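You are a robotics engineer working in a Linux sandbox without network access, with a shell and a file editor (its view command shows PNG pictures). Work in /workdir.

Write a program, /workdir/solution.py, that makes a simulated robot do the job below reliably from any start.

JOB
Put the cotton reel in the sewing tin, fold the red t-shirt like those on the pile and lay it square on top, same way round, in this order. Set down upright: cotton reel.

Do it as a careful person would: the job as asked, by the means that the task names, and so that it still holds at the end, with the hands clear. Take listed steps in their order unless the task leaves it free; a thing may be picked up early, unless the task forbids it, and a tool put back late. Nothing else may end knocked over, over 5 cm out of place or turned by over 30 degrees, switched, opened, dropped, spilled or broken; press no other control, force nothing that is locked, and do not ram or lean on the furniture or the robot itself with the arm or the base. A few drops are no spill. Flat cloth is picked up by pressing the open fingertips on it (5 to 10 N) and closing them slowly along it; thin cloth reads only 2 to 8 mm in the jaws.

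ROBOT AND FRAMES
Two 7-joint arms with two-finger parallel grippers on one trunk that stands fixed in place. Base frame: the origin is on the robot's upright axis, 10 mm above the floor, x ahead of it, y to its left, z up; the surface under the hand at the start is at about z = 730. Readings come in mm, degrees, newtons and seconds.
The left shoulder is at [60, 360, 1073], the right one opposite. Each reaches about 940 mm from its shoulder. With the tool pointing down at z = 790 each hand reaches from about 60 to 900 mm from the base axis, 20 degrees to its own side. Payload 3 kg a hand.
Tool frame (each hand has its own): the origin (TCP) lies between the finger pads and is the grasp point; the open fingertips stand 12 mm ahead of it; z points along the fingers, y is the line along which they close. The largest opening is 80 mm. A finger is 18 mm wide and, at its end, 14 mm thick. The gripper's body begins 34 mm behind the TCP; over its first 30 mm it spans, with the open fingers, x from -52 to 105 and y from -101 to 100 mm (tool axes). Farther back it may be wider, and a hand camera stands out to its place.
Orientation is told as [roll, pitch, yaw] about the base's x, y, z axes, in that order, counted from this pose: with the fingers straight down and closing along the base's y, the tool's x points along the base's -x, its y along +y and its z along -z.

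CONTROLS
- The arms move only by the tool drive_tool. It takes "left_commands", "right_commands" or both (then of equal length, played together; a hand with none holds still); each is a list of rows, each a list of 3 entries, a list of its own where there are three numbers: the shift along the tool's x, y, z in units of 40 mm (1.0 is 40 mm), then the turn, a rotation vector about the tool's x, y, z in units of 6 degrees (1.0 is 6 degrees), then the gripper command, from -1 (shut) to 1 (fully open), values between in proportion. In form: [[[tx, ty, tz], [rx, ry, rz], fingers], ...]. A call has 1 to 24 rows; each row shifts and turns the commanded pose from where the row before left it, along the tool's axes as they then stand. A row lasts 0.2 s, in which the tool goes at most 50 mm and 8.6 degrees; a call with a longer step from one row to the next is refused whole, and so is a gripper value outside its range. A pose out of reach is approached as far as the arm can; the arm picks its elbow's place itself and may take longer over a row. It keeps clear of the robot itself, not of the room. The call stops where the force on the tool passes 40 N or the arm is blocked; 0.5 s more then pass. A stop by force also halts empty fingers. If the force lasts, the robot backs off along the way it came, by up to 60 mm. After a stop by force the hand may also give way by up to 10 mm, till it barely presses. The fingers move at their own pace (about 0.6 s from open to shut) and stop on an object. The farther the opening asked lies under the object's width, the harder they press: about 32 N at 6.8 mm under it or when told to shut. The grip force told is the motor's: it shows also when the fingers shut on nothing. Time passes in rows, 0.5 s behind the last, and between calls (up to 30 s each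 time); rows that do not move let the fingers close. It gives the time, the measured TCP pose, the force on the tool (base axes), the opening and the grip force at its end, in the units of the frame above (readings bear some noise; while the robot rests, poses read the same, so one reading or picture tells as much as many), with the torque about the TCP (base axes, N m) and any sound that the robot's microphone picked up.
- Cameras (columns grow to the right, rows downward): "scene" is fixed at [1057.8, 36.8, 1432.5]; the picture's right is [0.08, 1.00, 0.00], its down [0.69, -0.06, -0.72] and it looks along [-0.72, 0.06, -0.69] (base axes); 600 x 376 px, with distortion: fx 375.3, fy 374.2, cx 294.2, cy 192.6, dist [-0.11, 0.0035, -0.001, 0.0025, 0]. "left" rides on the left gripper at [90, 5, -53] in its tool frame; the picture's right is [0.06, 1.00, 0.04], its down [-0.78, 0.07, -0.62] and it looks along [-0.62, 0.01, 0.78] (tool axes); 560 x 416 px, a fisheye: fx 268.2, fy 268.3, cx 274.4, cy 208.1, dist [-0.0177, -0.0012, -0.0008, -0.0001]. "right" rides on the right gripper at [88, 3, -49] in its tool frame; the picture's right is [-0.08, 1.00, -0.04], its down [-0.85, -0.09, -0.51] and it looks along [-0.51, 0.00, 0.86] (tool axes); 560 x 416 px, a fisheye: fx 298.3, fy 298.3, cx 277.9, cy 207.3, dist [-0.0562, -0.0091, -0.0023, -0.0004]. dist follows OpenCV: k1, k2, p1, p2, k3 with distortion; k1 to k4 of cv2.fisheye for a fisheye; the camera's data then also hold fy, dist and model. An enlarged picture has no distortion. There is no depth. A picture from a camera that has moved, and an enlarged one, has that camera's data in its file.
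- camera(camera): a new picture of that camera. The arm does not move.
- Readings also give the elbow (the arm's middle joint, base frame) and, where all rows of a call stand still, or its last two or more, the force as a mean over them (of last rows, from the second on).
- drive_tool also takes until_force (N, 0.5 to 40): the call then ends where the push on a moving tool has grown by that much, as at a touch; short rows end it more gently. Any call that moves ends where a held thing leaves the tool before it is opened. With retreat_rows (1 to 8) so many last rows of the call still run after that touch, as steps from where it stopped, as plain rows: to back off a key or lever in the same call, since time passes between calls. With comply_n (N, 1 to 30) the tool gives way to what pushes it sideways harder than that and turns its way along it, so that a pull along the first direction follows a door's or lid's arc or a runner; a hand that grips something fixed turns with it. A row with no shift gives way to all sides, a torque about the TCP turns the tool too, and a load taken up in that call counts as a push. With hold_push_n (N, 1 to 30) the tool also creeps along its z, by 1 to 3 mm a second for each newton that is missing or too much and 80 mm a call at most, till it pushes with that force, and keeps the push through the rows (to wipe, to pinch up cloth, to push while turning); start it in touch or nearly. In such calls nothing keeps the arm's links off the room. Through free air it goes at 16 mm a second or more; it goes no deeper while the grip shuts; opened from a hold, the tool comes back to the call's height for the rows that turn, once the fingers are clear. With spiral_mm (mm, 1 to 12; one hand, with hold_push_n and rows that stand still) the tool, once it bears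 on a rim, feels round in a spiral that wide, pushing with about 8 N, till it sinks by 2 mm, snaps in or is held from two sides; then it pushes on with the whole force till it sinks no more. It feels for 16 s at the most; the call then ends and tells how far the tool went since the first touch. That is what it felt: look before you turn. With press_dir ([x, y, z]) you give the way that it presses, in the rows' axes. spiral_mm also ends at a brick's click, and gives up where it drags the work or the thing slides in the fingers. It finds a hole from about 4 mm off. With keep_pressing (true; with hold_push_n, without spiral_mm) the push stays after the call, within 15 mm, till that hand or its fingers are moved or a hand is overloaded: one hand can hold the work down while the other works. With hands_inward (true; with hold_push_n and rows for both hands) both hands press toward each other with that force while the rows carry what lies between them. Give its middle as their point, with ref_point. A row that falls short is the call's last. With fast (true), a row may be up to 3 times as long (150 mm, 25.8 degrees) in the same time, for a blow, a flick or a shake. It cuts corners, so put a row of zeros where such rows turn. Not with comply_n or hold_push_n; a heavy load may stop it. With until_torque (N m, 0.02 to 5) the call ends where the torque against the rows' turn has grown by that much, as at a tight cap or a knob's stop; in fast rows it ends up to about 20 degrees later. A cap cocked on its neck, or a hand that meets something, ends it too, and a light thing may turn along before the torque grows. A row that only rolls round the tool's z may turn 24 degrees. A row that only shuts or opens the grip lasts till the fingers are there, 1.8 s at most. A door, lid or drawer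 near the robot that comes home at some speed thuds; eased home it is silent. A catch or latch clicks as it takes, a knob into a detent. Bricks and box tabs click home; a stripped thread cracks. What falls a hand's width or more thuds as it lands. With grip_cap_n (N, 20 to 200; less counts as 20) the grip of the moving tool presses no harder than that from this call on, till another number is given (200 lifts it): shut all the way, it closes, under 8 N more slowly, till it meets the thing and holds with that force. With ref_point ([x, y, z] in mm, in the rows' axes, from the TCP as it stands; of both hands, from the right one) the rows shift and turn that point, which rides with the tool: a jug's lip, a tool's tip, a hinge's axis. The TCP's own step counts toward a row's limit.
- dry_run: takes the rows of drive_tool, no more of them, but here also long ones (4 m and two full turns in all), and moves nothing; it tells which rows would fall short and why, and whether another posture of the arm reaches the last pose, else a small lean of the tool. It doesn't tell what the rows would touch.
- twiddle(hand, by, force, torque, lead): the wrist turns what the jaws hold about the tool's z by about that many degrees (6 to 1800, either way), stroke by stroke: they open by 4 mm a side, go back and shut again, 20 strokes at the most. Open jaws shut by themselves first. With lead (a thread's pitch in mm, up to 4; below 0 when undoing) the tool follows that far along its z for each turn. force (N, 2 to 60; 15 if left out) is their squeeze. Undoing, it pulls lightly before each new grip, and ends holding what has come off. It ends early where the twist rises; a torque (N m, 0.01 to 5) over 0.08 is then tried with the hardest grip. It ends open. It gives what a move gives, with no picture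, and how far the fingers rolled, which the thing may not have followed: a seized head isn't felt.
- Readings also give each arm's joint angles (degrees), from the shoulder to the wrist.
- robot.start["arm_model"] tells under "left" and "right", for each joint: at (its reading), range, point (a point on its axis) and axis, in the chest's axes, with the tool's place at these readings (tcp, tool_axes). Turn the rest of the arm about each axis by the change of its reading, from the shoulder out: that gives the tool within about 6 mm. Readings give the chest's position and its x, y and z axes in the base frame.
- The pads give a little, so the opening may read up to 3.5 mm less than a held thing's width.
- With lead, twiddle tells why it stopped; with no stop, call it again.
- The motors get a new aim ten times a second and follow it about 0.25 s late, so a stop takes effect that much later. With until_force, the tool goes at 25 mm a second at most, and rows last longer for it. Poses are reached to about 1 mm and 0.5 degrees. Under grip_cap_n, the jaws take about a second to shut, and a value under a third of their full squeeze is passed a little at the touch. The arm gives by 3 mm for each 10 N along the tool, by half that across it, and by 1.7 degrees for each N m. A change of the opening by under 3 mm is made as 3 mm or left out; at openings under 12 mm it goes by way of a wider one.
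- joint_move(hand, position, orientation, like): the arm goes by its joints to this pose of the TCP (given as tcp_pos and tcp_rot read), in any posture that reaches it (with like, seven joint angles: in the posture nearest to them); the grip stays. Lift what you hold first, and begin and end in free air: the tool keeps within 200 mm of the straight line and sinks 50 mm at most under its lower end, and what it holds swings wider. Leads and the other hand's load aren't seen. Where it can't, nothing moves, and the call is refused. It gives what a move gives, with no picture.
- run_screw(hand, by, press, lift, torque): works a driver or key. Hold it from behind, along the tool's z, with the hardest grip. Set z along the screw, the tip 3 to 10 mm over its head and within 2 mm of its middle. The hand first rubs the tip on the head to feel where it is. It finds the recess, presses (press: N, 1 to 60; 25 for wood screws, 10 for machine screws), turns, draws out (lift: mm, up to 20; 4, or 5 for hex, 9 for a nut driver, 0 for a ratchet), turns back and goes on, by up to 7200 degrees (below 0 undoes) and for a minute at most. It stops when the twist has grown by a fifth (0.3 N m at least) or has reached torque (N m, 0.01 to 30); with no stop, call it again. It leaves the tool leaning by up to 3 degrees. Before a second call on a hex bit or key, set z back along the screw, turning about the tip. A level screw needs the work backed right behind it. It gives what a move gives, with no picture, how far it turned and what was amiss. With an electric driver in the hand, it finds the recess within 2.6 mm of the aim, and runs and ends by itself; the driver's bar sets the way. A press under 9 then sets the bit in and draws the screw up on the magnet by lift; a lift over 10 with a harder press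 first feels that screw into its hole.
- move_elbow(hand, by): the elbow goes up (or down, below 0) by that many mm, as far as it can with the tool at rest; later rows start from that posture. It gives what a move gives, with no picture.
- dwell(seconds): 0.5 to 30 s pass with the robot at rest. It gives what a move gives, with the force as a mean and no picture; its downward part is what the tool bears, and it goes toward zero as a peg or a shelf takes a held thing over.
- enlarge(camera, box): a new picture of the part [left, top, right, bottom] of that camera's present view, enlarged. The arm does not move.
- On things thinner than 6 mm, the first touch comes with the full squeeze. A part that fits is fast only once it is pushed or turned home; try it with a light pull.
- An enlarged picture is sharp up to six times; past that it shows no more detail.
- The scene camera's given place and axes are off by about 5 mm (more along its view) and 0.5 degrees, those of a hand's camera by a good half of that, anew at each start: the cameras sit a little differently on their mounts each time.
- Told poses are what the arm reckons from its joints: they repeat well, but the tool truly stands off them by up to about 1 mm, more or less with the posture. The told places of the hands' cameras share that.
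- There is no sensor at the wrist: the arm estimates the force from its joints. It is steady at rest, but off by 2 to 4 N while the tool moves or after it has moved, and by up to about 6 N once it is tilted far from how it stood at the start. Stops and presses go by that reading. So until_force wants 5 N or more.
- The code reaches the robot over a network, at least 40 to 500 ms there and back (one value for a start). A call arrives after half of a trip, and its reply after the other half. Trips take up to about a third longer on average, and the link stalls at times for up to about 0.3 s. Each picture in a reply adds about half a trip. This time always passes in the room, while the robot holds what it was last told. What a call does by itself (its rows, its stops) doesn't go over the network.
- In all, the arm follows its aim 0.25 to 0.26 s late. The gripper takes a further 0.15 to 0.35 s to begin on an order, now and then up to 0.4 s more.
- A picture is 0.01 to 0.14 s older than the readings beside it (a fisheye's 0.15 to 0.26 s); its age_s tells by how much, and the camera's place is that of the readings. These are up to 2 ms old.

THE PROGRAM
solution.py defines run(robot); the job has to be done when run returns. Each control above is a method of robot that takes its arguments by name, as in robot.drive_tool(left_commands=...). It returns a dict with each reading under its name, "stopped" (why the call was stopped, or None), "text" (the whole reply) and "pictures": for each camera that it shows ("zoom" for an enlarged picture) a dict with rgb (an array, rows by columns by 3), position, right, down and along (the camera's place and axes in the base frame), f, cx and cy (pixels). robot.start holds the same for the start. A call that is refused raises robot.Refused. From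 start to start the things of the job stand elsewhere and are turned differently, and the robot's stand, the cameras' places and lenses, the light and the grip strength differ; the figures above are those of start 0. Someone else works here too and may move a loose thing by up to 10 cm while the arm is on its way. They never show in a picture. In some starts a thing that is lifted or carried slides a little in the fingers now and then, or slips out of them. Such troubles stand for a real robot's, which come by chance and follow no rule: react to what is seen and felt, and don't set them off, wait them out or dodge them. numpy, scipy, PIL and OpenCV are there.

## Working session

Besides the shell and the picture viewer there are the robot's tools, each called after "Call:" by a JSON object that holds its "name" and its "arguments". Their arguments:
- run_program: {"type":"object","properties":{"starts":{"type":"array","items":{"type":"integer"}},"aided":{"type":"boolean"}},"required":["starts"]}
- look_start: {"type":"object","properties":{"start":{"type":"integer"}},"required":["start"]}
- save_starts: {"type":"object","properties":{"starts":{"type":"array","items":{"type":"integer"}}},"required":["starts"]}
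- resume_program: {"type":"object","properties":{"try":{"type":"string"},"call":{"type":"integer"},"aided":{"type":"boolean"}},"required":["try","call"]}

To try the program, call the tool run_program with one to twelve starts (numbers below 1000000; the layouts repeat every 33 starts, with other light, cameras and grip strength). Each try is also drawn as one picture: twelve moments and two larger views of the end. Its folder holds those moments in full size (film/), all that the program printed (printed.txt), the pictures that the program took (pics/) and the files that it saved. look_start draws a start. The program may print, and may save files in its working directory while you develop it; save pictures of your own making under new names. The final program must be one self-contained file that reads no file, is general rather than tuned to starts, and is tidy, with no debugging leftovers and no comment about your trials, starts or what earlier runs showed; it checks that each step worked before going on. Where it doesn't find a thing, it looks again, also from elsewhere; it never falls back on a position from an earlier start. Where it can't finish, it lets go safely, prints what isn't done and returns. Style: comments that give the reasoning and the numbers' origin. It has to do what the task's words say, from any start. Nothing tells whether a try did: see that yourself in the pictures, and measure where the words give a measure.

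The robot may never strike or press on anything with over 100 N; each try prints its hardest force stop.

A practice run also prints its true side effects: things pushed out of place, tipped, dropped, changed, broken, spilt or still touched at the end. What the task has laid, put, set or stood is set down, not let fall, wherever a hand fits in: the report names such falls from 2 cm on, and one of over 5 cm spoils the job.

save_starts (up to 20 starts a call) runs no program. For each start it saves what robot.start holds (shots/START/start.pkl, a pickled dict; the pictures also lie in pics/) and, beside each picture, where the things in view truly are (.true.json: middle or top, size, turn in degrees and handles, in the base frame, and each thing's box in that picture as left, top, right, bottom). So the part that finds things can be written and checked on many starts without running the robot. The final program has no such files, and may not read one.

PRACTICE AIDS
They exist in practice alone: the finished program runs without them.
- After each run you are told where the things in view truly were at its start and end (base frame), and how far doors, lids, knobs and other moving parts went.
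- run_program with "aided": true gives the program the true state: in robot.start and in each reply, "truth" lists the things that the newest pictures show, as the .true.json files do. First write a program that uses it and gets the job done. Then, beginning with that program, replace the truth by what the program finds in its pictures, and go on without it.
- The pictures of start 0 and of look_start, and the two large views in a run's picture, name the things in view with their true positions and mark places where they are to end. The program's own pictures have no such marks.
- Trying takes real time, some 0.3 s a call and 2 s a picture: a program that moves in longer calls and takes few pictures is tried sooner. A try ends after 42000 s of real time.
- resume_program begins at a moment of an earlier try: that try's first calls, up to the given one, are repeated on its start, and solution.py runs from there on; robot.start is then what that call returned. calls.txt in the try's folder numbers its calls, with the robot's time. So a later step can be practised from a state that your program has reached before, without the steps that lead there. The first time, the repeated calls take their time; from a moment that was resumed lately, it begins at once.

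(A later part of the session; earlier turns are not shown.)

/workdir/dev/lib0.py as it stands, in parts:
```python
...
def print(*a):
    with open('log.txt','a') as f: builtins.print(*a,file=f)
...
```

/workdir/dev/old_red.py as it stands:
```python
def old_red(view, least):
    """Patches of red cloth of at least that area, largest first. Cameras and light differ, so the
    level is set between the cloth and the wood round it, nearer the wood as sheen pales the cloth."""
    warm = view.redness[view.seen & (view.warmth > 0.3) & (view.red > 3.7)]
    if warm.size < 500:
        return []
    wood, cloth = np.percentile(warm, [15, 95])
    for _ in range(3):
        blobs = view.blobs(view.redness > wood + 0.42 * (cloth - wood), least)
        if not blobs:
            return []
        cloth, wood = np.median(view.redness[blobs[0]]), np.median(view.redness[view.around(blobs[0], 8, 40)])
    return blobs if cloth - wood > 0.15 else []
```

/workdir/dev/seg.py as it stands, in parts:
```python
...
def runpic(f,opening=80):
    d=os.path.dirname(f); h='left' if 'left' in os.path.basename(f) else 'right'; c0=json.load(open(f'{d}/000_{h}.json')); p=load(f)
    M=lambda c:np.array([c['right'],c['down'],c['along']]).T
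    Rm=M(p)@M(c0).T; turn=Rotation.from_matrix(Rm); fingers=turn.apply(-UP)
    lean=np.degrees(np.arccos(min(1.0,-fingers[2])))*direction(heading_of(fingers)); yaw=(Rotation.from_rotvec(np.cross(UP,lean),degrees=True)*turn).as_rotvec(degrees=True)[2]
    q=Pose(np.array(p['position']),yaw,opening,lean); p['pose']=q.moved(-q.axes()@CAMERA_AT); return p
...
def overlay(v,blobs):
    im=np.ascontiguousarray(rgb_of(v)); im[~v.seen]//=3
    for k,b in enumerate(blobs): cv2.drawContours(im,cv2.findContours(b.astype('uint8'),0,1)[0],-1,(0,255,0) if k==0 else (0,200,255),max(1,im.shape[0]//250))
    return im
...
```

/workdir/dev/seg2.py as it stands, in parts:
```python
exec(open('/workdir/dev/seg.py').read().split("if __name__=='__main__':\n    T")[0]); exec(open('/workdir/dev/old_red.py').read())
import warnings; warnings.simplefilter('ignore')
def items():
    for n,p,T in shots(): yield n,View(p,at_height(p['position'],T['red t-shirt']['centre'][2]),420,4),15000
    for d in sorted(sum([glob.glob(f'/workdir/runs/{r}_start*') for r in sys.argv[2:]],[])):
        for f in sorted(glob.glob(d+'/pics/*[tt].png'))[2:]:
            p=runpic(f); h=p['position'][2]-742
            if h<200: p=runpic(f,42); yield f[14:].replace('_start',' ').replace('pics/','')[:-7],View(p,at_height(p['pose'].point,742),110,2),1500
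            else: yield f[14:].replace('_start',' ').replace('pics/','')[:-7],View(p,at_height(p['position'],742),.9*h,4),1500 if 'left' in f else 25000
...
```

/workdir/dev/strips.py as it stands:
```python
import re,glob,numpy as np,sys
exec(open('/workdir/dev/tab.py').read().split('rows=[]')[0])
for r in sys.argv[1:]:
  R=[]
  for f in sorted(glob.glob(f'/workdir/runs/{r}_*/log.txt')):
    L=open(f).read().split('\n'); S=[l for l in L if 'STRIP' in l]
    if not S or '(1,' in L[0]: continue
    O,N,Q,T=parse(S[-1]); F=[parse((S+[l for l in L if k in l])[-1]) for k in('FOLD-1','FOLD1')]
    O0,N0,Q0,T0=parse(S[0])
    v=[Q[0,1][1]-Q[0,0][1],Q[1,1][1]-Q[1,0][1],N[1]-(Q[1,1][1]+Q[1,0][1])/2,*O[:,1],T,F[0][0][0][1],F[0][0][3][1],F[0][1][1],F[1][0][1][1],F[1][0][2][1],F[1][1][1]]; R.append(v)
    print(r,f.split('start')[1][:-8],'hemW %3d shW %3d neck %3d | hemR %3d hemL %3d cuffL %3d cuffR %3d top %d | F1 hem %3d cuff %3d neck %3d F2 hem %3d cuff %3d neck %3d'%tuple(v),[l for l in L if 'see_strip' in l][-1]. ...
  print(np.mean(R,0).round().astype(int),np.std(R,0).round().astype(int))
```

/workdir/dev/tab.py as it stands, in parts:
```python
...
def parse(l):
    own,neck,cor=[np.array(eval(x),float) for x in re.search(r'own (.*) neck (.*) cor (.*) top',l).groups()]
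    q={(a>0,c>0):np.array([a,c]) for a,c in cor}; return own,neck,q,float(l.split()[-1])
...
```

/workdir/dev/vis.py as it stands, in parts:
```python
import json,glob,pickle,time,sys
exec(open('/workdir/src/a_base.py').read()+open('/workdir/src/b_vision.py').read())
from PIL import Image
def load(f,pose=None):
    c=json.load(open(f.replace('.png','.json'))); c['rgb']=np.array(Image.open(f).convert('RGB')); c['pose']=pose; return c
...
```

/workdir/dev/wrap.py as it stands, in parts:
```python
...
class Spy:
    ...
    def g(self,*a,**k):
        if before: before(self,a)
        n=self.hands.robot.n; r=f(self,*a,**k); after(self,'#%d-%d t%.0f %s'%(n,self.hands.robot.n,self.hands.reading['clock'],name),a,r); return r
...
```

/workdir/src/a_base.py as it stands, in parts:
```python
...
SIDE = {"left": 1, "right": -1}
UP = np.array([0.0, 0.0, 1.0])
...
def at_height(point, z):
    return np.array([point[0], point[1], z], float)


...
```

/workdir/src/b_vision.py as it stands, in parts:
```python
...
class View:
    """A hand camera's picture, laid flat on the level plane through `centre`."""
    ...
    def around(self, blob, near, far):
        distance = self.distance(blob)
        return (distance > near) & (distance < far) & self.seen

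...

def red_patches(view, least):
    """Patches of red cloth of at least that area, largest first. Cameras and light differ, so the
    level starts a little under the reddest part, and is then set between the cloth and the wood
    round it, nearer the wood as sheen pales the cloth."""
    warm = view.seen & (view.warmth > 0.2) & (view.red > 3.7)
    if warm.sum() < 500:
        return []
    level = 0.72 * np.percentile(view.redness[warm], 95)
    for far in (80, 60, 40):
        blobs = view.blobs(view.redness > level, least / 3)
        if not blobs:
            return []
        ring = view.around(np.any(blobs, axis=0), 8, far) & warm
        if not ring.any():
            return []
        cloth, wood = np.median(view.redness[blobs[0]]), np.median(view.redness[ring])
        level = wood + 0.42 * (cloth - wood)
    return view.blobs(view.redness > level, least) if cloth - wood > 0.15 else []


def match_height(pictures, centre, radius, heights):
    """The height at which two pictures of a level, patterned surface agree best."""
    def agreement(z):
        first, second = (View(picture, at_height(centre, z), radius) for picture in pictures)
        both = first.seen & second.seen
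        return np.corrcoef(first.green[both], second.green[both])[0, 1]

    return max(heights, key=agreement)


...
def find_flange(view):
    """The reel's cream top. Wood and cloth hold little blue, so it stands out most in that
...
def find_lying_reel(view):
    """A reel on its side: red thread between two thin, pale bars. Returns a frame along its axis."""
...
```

View /tmp/a.png

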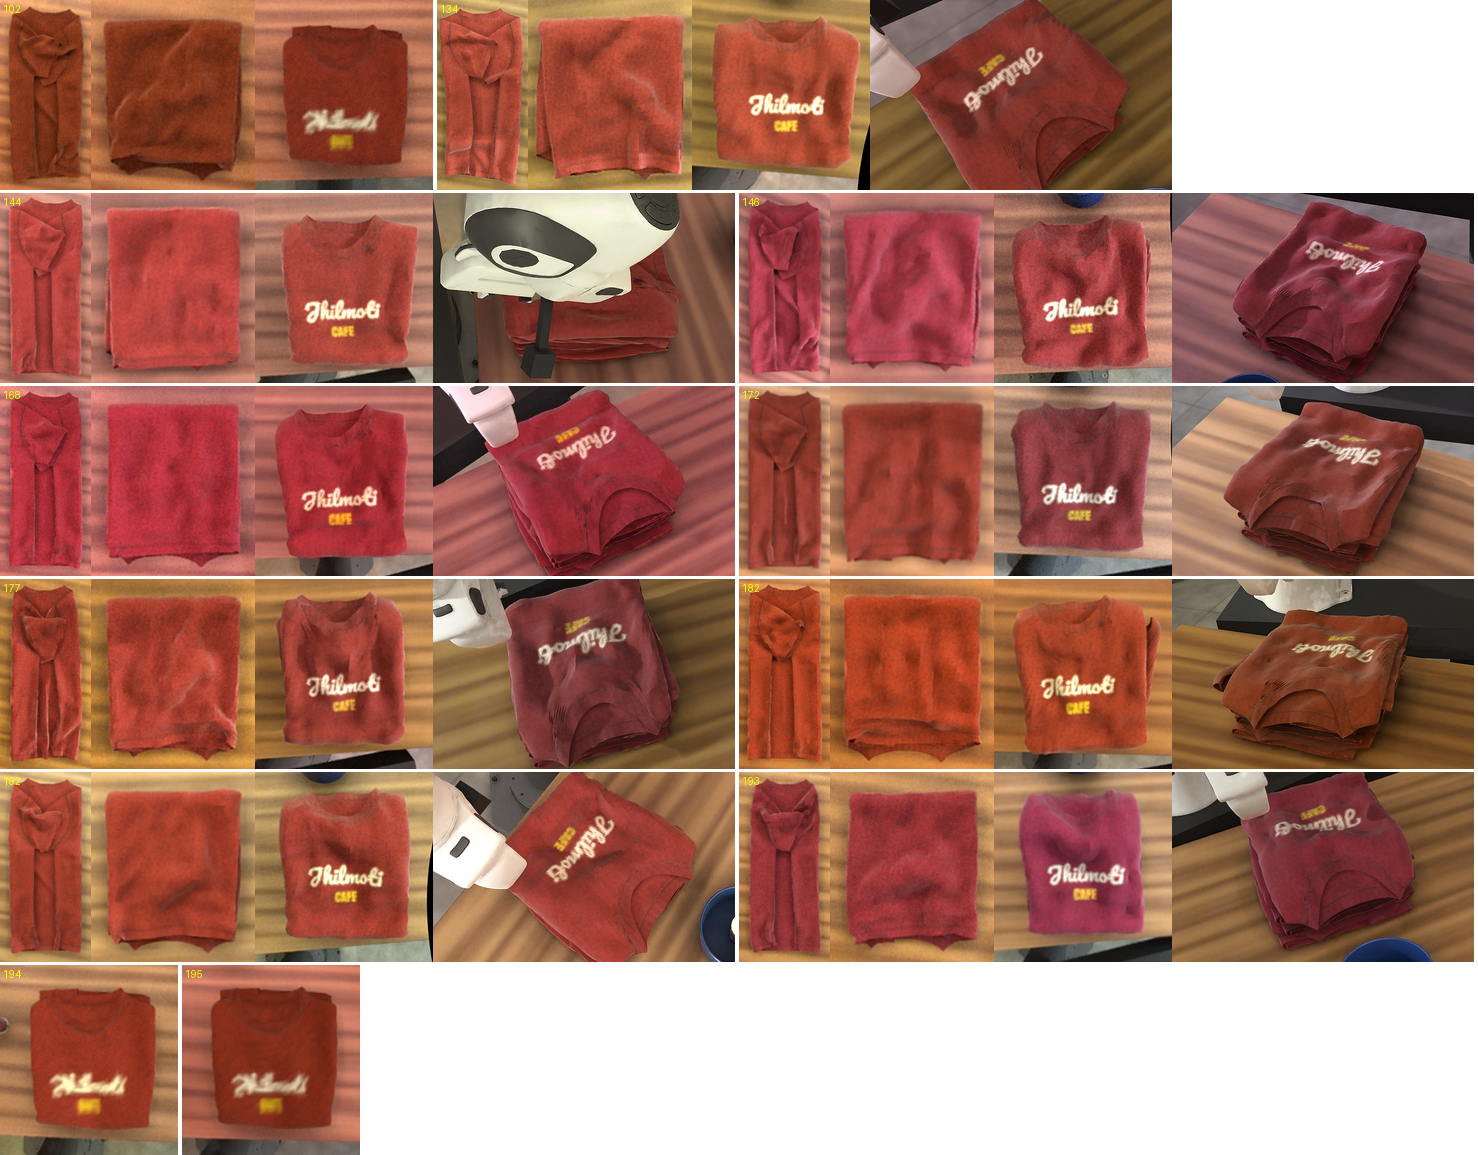

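```bash
cd /workdir && python3 dev/strips.py 042 | cut -c1-150 > /tmp/s.txt; for s in 102 134 144 146 168 172 177 182 192 193; do head -1 runs/042_start$s/log.txt; done | paste /tmp/s.txt -; tail -8 runs/042_start194/log.txt | cut -c1-200; grep -E "reel" runs/042_start{144,182}/log.txt | cut -c10-170; cat > /tmp/v.py <<'E'
exec(open('/workdir/dev/seg.py').read().split("if __name__=='__main__':\n    T")[0])
G=lambda s,h:sorted(glob.glob(f'/workdir/runs/042_start{s}/pics/*_{h}.png'))
T=[]
def add(v,b): T.append(np.concatenate([cv2.resize(x,(250,250)) for x in(overlay(v,b),cv2.applyColorMap(np.clip(v.redness*255,0,255).astype('uint8'),cv2.COLORMAP_JET)[...,::-1])]))
for f in (G(195,'right')[-1],G(195,'left')[-1]):
    p=runpic(f,40); v=View(p,at_height(p['pose'].point,736),110,1); add(v,red_patches(v,1500)); print(f)
for h in SIDE:
    p=runpic(G(102,h)[-1],7); v=View(p,p['pose'].point-215*UP,110,1); add(v,red_patches(v,1500))
print([f[-13:-10] for f in G(194,'right')])
for f in G(194,'right')[8:10]:
    p=runpic(f); v=View(p,np.array([510,-66,770.]),180,1); d=find_flange(v); r=find_lying_reel(v); add(v,[d.blob] if d else []); print(f,p['position'],d and d.middle,r and (r.origin,r.heading))
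Image.fromarray(np.concatenate(T,1)).save('/tmp/a.png')
E
python3 /tmp/v.py
```

```text
042 102 hemW 187 shW 189 neck  -9 | hemR -19 hemL  27 cuffL -43 cuffR  45 top 22 | F1 hem -12 cuff  74 neck   9 F2 hem  34 cuff -64 neck -42 471x205 2	P HEMWARD=70 CUFF_INSET=35
042 134 hemW 192 shW 224 neck  -1 | hemR -23 hemL  44 cuffL -35 cuffR  35 top 22 | F1 hem -11 cuff  44 neck -26 F2 hem  21 cuff -34 neck  17 468x219 2	P HEMWARD=70 CUFF_INSET=35
042 144 hemW 187 shW 200 neck -15 | hemR -29 hemL  30 cuffL -57 cuffR  62 top 17 | F1 hem  -5 cuff  72 neck -13 F2 hem  30 cuff -60 neck -28 485x201 2	P HEMWARD=70 CUFF_INSET=35
042 146 hemW 186 shW 188 neck  -7 | hemR -14 hemL  30 cuffL -31 cuffR  43 top 34 | F1 hem -12 cuff  58 neck  15 F2 hem  36 cuff -57 neck -38 473x203 2	P HEMWARD=70 CUFF_INSET=35
042 168 hemW 194 shW 188 neck -11 | hemR -30 hemL  36 cuffL -59 cuffR  64 top 18 | F1 hem -26 cuff  82 neck   5 F2 hem  37 cuff -70 neck -28 482x202 2	P HEMWARD=70 CUFF_INSET=20
042 172 hemW 197 shW 191 neck  -9 | hemR -28 hemL  34 cuffL -57 cuffR  57 top 18 | F1 hem -19 cuff  61 neck -14 F2 hem  21 cuff -68 neck -18 487x207 1	P HEMWARD=70 CUFF_INSET=20
042 177 hemW 185 shW 161 neck  -3 | hemR -21 hemL  32 cuffL -52 cuffR  43 top 34 | F1 hem  -5 cuff  70 neck  13 F2 hem  27 cuff -59 neck -15 481x197 2	P HEMWARD=70 CUFF_INSET=35
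042 182 hemW 205 shW 191 neck -10 | hemR -36 hemL  44 cuffL -53 cuffR  64 top 20 | F1 hem -21 cuff  86 neck  12 F2 hem  39 cuff -67 neck -31 481x208 2	P HEMWARD=70 CUFF_INSET=20
042 192 hemW 191 shW 190 neck   0 | hemR -36 hemL  21 cuffL -38 cuffR  43 top 33 | F1 hem -31 cuff  63 neck   7 F2 hem  13 cuff -55 neck -25 478x204 2	P HEMWARD=70 CUFF_INSET=35
042 193 hemW 192 shW 162 neck  -4 | hemR -39 hemL  32 cuffL -46 cuffR  41 top 32 | F1 hem -24 cuff  57 neck   7 F2 hem  28 cuff -53 neck -14 476x196 1	P HEMWARD=70 CUFF_INSET=35
[192 188  -7 -28  33 -47  50  25 -17  67   2  29 -59 -22] [ 6 17  5  8  7 10 10  7  8 12 13  8 10 16]	
#46-54 t85 see_lying_reel [ 578. -158.  745.] 84 [[578.0, -152.0, 760.0], -4.0, 90]
#54-57 t95 take_reel 47.3
#58-60 t102 lower_reel 0.2 [-1.  2. -0.] [ 60.  31. -17. 128.  22.  24. -54.]
#62-70 t114 see_lying_reel [467. -13. 745.] 168 [[464.0, -9.0, 760.0], -101.0, 90]
#70-73 t124 take_reel 29.9
#74-76 t130 lower_reel 17.5 [ 1.  4. -2.] [ 37.  54. -12.  86.  41. 101.  20.]
  TROUBLE the cotton reel was not found ['<module>', 'stow_reel', 'search']
real 143.9
start144/log.txt:#40-43 t72 take_reel 29.2
start144/log.txt:  TROUBLE it slipped out of the fingers ['<module>', 'stow_reel', 'carry_reel']
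start144/log.txt:#47-51 t84 see_lying_reel None None [[479.0, -237.0, 757.0], -42.0, 0]
start144/log.txt:#61-64 t103 take_reel 29.6
start144/log.txt:  TROUBLE it slipped out of the fingers ['<module>', 'stow_reel', 'carry_reel']
start144/log.txt:#67-75 t118 see_lying_reel [ 539. -234.  733.] 6 [[538.0, -232.0, 747.0], -85.0, 90]
start144/log.txt:#75-78 t126 take_reel 48.8
start144/log.txt:#79-81 t132 lower_reel 0.0 [-1.  1. -0.] [ 34.  21.  -4. 152.  10.   7. -57.]
start144/log.txt:#83-90 t142 see_lying_reel [ 417. -166.  733.] 168 [[418.0, -164.0, 747.0], -104.0, 90]
start144/log.txt:#90-93 t153 take_reel 28.5
start144/log.txt:#94-96 t161 lower_reel 2.4 [-1.  2.  4.] [ -8.  46.  24. 112.  11.  82.  24.]
start144/log.txt:#108-111 t184 take_reel 29.2
start144/log.txt:#116-118 t195 lower_reel 4.1 [-0.  1. -2.] [-23.  44.  20. 106. -25.  35. -65.]
start144/log.txt:#120-124 t203 see_lying_reel None None [[693.0, -392.0, 761.0], -167.0, 180]
start144/log.txt:#31-127 t206 stow_reel
start182/log.txt:#40-43 t76 take_reel 32.8
start182/log.txt:  TROUBLE it slipped out of the fingers ['<module>', 'stow_reel', 'carry_reel']
start182/log.txt:#46-52 t88 see_lying_reel [410.  -9. 744.] 168 [[410.0, -12.0, 761.0], 76.0, 90]
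start182/log.txt:#52-55 t97 take_reel 47.7
start182/log.txt:#56-58 t103 lower_reel 0.1 [-0. -0.  2.] [ 50.  29.  -8. 130.  10.  21. -45.]
start182/log.txt:#60-66 t113 see_lying_reel [455. -21. 744.] 168 [[457.0, -15.0, 761.0], 78.0, 90]
start182/log.txt:#66-69 t124 take_reel 32.5
start182/log.txt:#70-72 t132 lower_reel 2.6 [-0.  1. -2.] [22. 54.  7. 88. 30. 93. 26.]
start182/log.txt:#84-87 t156 take_reel 33.4
start182/log.txt:#92-94 t169 lower_reel 3.7 [-0. -0.  0.] [ 20.  58. -16.  74.  18.  51. -80.]
start182/log.txt:#96-100 t176 see_lying_reel None None [[794.0, -257.0, 772.0], -28.0, 0]
start182/log.txt:#31-104 t181 stow_reel
/workdir/runs/042_start195/pics/189_right.png
/workdir/runs/042_start195/pics/197_left.png
['000', '023', '028', '033', '038', '042', '046', '049', '063', '067', '083', '087', '101', '104', '108', '112', '117', '122']
/workdir/runs/042_start194/pics/063_right.png [633.7, -143.7, 1027.5] None (array([ 580., -158.,  770.]), 84)
/workdir/runs/042_start194/pics/067_right.png [590.0, -160.9, 1027.3] None (array([ 578., -158.,  770.]), 84)
```

View /tmp/a.png

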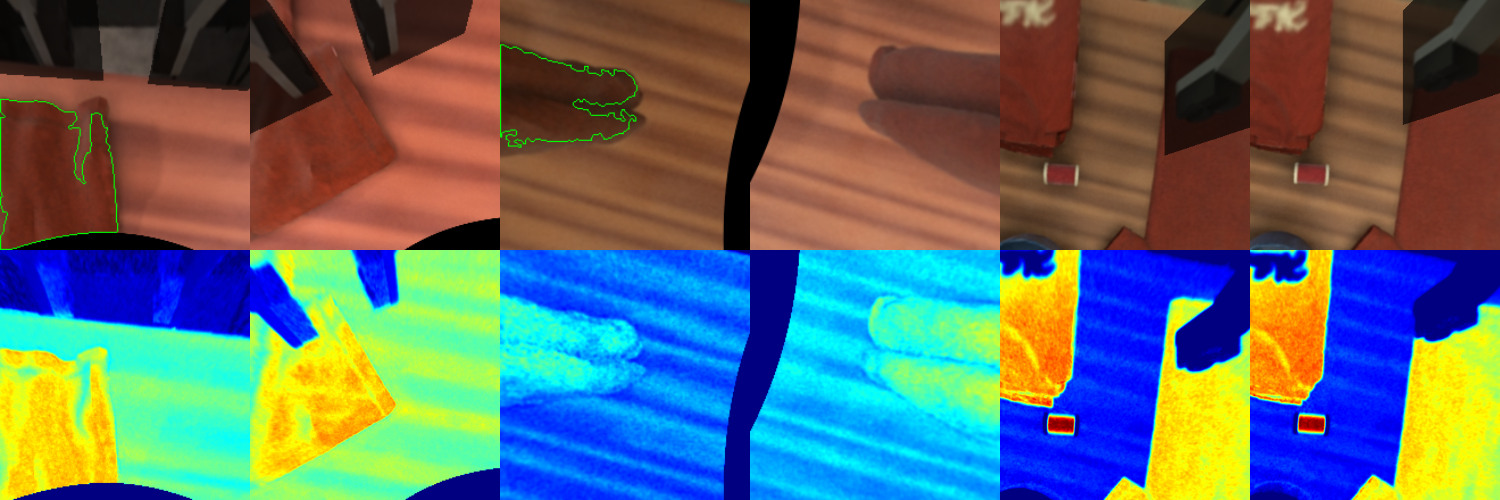

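```bash
cd /workdir && cat > dev/hem.py <<'E'
import re,glob,numpy as np,sys
exec(open('/workdir/dev/tab.py').read().split('rows=[]')[0])
for r in sys.argv[1:]:
  R=[]
  for f in sorted(glob.glob(f'/workdir/runs/{r}_*/log.txt')):
    L=open(f).read().split('\n'); g=lambda k:[l for l in L if k in l][-1]
    try: X=[parse(g(k))[0] for k in('STRIP','PACK','HANG',' END own')]
    except IndexError: continue
    R.append([*[c for o in X for c in o[:2,1]],*X[2][:2,0],*X[2][:2,2],*X[3][:2,0]])
  print(r,'strip pack hang end | hang a z, end a'); print(np.array(R).astype(int) if r==sys.argv[-1] else '',np.mean(R,0).round().astype(int))
E
python3 dev/hem.py 041 042; ls runs/042_start144/pics | grep right.png | tr '\n' ' ' | sed 's/_right.png//g'; python3 - <<'E'
import glob
from PIL import Image
G=sorted(glob.glob('/workdir/runs/042_start144/pics/*_right.png'))
import json
sel=[f for f in G[:24] if json.load(open(f[:-3]+'json'))['position'][2]<890]
print(sel)
o=Image.new('RGB',(400*len(sel),300))
for i,f in enumerate(sel): o.paste(Image.open(f).crop((180,130,380,280)).resize((400,300),Image.LANCZOS),(400*i,0))
o.save('/tmp/a.png')
E
python3 -c "
import json
print([t for t in json.load(open('/workdir/shots/0/pics/000_scene.true.json'))['things'] if 'reel' in t['name']])"
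```

```text
041 strip pack hang end | hang a z, end a
 [-22  19  23 -36  46 -49  56 -54 -15 -12 101 107  97  92]
042 strip pack hang end | hang a z, end a
[[ -23   44   24  -45   78  -74   91  -87   -9  -24   94  105   94   87]
 [ -29   30   13  -42   28  -68   29  -80  -17  -22   96  106  109   95]
 [ -14   30   23  -29   53  -73   59  -77  -17  -20  112  104   84   85]
 [ -30   36   24  -47   42  -61   43  -76  -20  -21  109  112   92   82]
 [ -28   34   38  -33   83  -61   82  -87  -16  -20   96   96  117   96]
 [ -21   32   24  -34   53  -57   61  -70  -16  -12  101   95  104  103]
 [ -36   44   35  -57   60  -93   66 -120  -17  -21  116  110   81   92]
 [ -36   21   28  -43   65  -63   80  -71  -11  -13   99  111   98   76]
 [ -39   32   37  -32   63  -47   81  -65  -17   -5  100  109   99   87]] [-28  34  27 -40  58 -66  66 -81 -16 -18 103 105  98  89]
000 025 029 034 039 043 047 050 064 069 072 076 089 093 108 111 126 129 132 141 151 154 177 210 258 282 286 291 339 346 360 364 368 ['/workdir/runs/042_start144/pics/050_right.png', '/workdir/runs/042_start144/pics/076_right.png', '/workdir/runs/042_start144/pics/132_right.png', '/workdir/runs/042_start144/pics/177_right.png', '/workdir/runs/042_start144/pics/210_right.png']
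[{'name': 'cotton reel', 'centre': [302.0, 78.0, 756.0], 'size': [30.0, 30.0, 51.0], 'yaw': 178.0, 'tilt': 0, 'foot_top_z': [730.0, 782.0], 'box': [282, 169, 293, 192]}]
```

View /tmp/a.png

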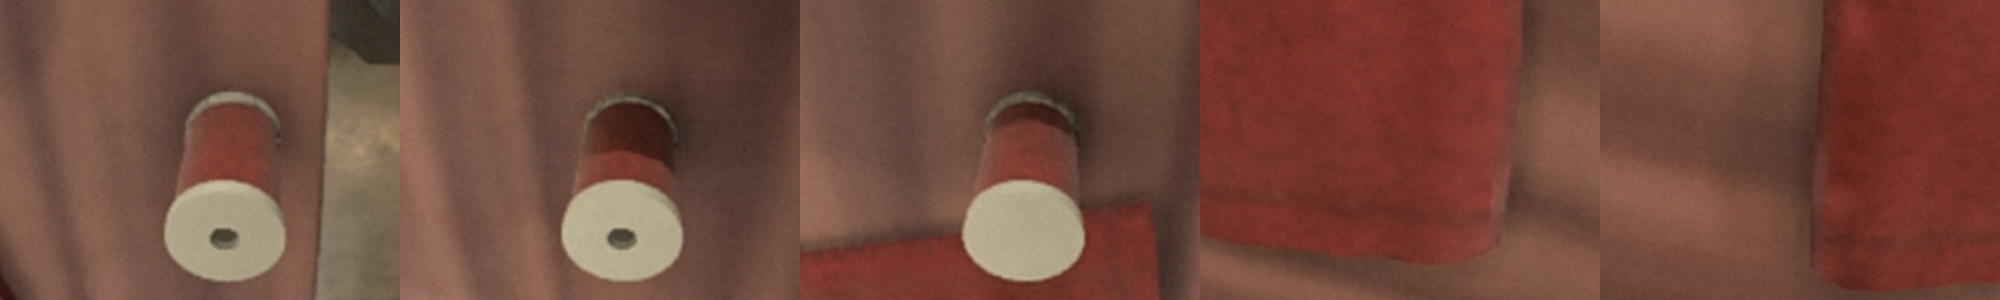

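```bash
cd /workdir && sed -i "s/for k in('STRIP','PACK','HANG',' END own')/for k in('STRIP','PACK','HANG' if r>'034' else 'PACK',' END own')/" dev/hem.py && python3 dev/hem.py 035 032; python3 - <<'E'
import json,glob,collections
print(collections.Counter(t['tilt'] for f in glob.glob('/workdir/shots/*/pics/000_scene.true.json') for t in json.load(open(f))['things'] if 'reel' in t['name']))
import sys; sys.path.insert(0,'/workdir/dev'); from ed import *
f='/workdir/src/b_vision.py'
s=open(f).read(); old=s[s.index('def red_patches'):s.index('def match_height')]; open('/workdir/dev/old_red.py','w').write(old.replace('red_patches','old_red'))
fn(f,'red_patches','''def cloth_level(view, score, least):
    """The level of a score that parts cloth from wood, and how far apart the two are. Cameras and
    light differ, so it starts a little under the highest score, and is then set between the cloth
    and the wood round it, nearer the wood as sheen pales the cloth."""
    warm = view.seen & (view.warmth > 0.2) & (view.red > 3.7)
    if warm.sum() < 500:
        return np.inf, 0.0
    low, high = np.percentile(score[warm], [15, 95])
    level = max(0.72 * high, (low + high) / 2)
    for far in (80, 60, 40):
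        blobs = view.blobs(score > level, least / 3)
        ring = view.around(np.any(blobs, axis=0), 8, far) & warm if blobs else False
        if not np.any(ring):
            return np.inf, 0.0
        cloth, wood = np.median(score[blobs[0]]), np.median(score[ring])
        level = wood + 0.45 * (cloth - wood)
    return level, cloth - wood


def red_patches(view, least):
    """Patches of red cloth of at least that area, largest first. Where the wood is nearly as red,
    darkness counts too, but no more than needed, since shadows are dark as well."""
    for weight in (0, 0.2, 0.4, 0.7):
        score = view.redness + weight * (4.4 - view.green) * (view.red - view.green > 0.25)
        level, contrast = cloth_level(view, score, least)
        if contrast > 0.33:
            return view.blobs(score > level, least)
    return []
''')
sub('/workdir/dev/seg2.py',"            if h<200:","            if 'right' in f and h<215 and np.mean(np.diff(p['rgb'][...,::2].astype(int))>15)>.05: continue\n            if h<200:")
E
time python3 dev/seg2.py 0.97 031 032 035 041 042
```

```text
035 strip pack hang end | hang a z, end a
 [-21  18  20 -33  49 -45  51 -60 -13 -11 102 107 107  99]
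032 strip pack hang end | hang a z, end a
[[ -22   18   36  -42   36  -42   75  -71 -119 -101    4    6  104   97]
 [ -14   22   30  -10   30  -10   46  -77 -114 -117    5    4  103  100]
 [ -10   22   16  -28   16  -28   66  -73  -99  -98    3    5   88   94]
 [ -21   21   26  -20   26  -20   48  -74 -114 -108    5    4   91   98]
 [ -28   23   35  -57   35  -57   54  -62 -114 -102    1    2   90   75]
 [ -28   19   43  -11   43  -11   69  -44 -113 -111    5    3   96  100]
 [ -20   19   24  -16   24  -16   37  -64 -111 -111    4    3   99  100]
 [ -23   21    3  -44    3  -44   74  -66 -105 -109    3    5  110   96]
 [ -17   21   20  -60   20  -60   53  -65 -117  -95    4    4  100   93]
 [ -19   17   86  -14   86  -14   78  -43 -117 -117    1    2   68   90]
 [ -20   25   28  -17   28  -17   56  -75 -118 -114    3    4  104  100]] [ -20   21   32  -29   32  -29   60  -65 -113 -108    3    4   96   95]
Counter({0: 100})
2249 64
real	0m43.037s
user	0m40.079s
sys	0m2.295s
```

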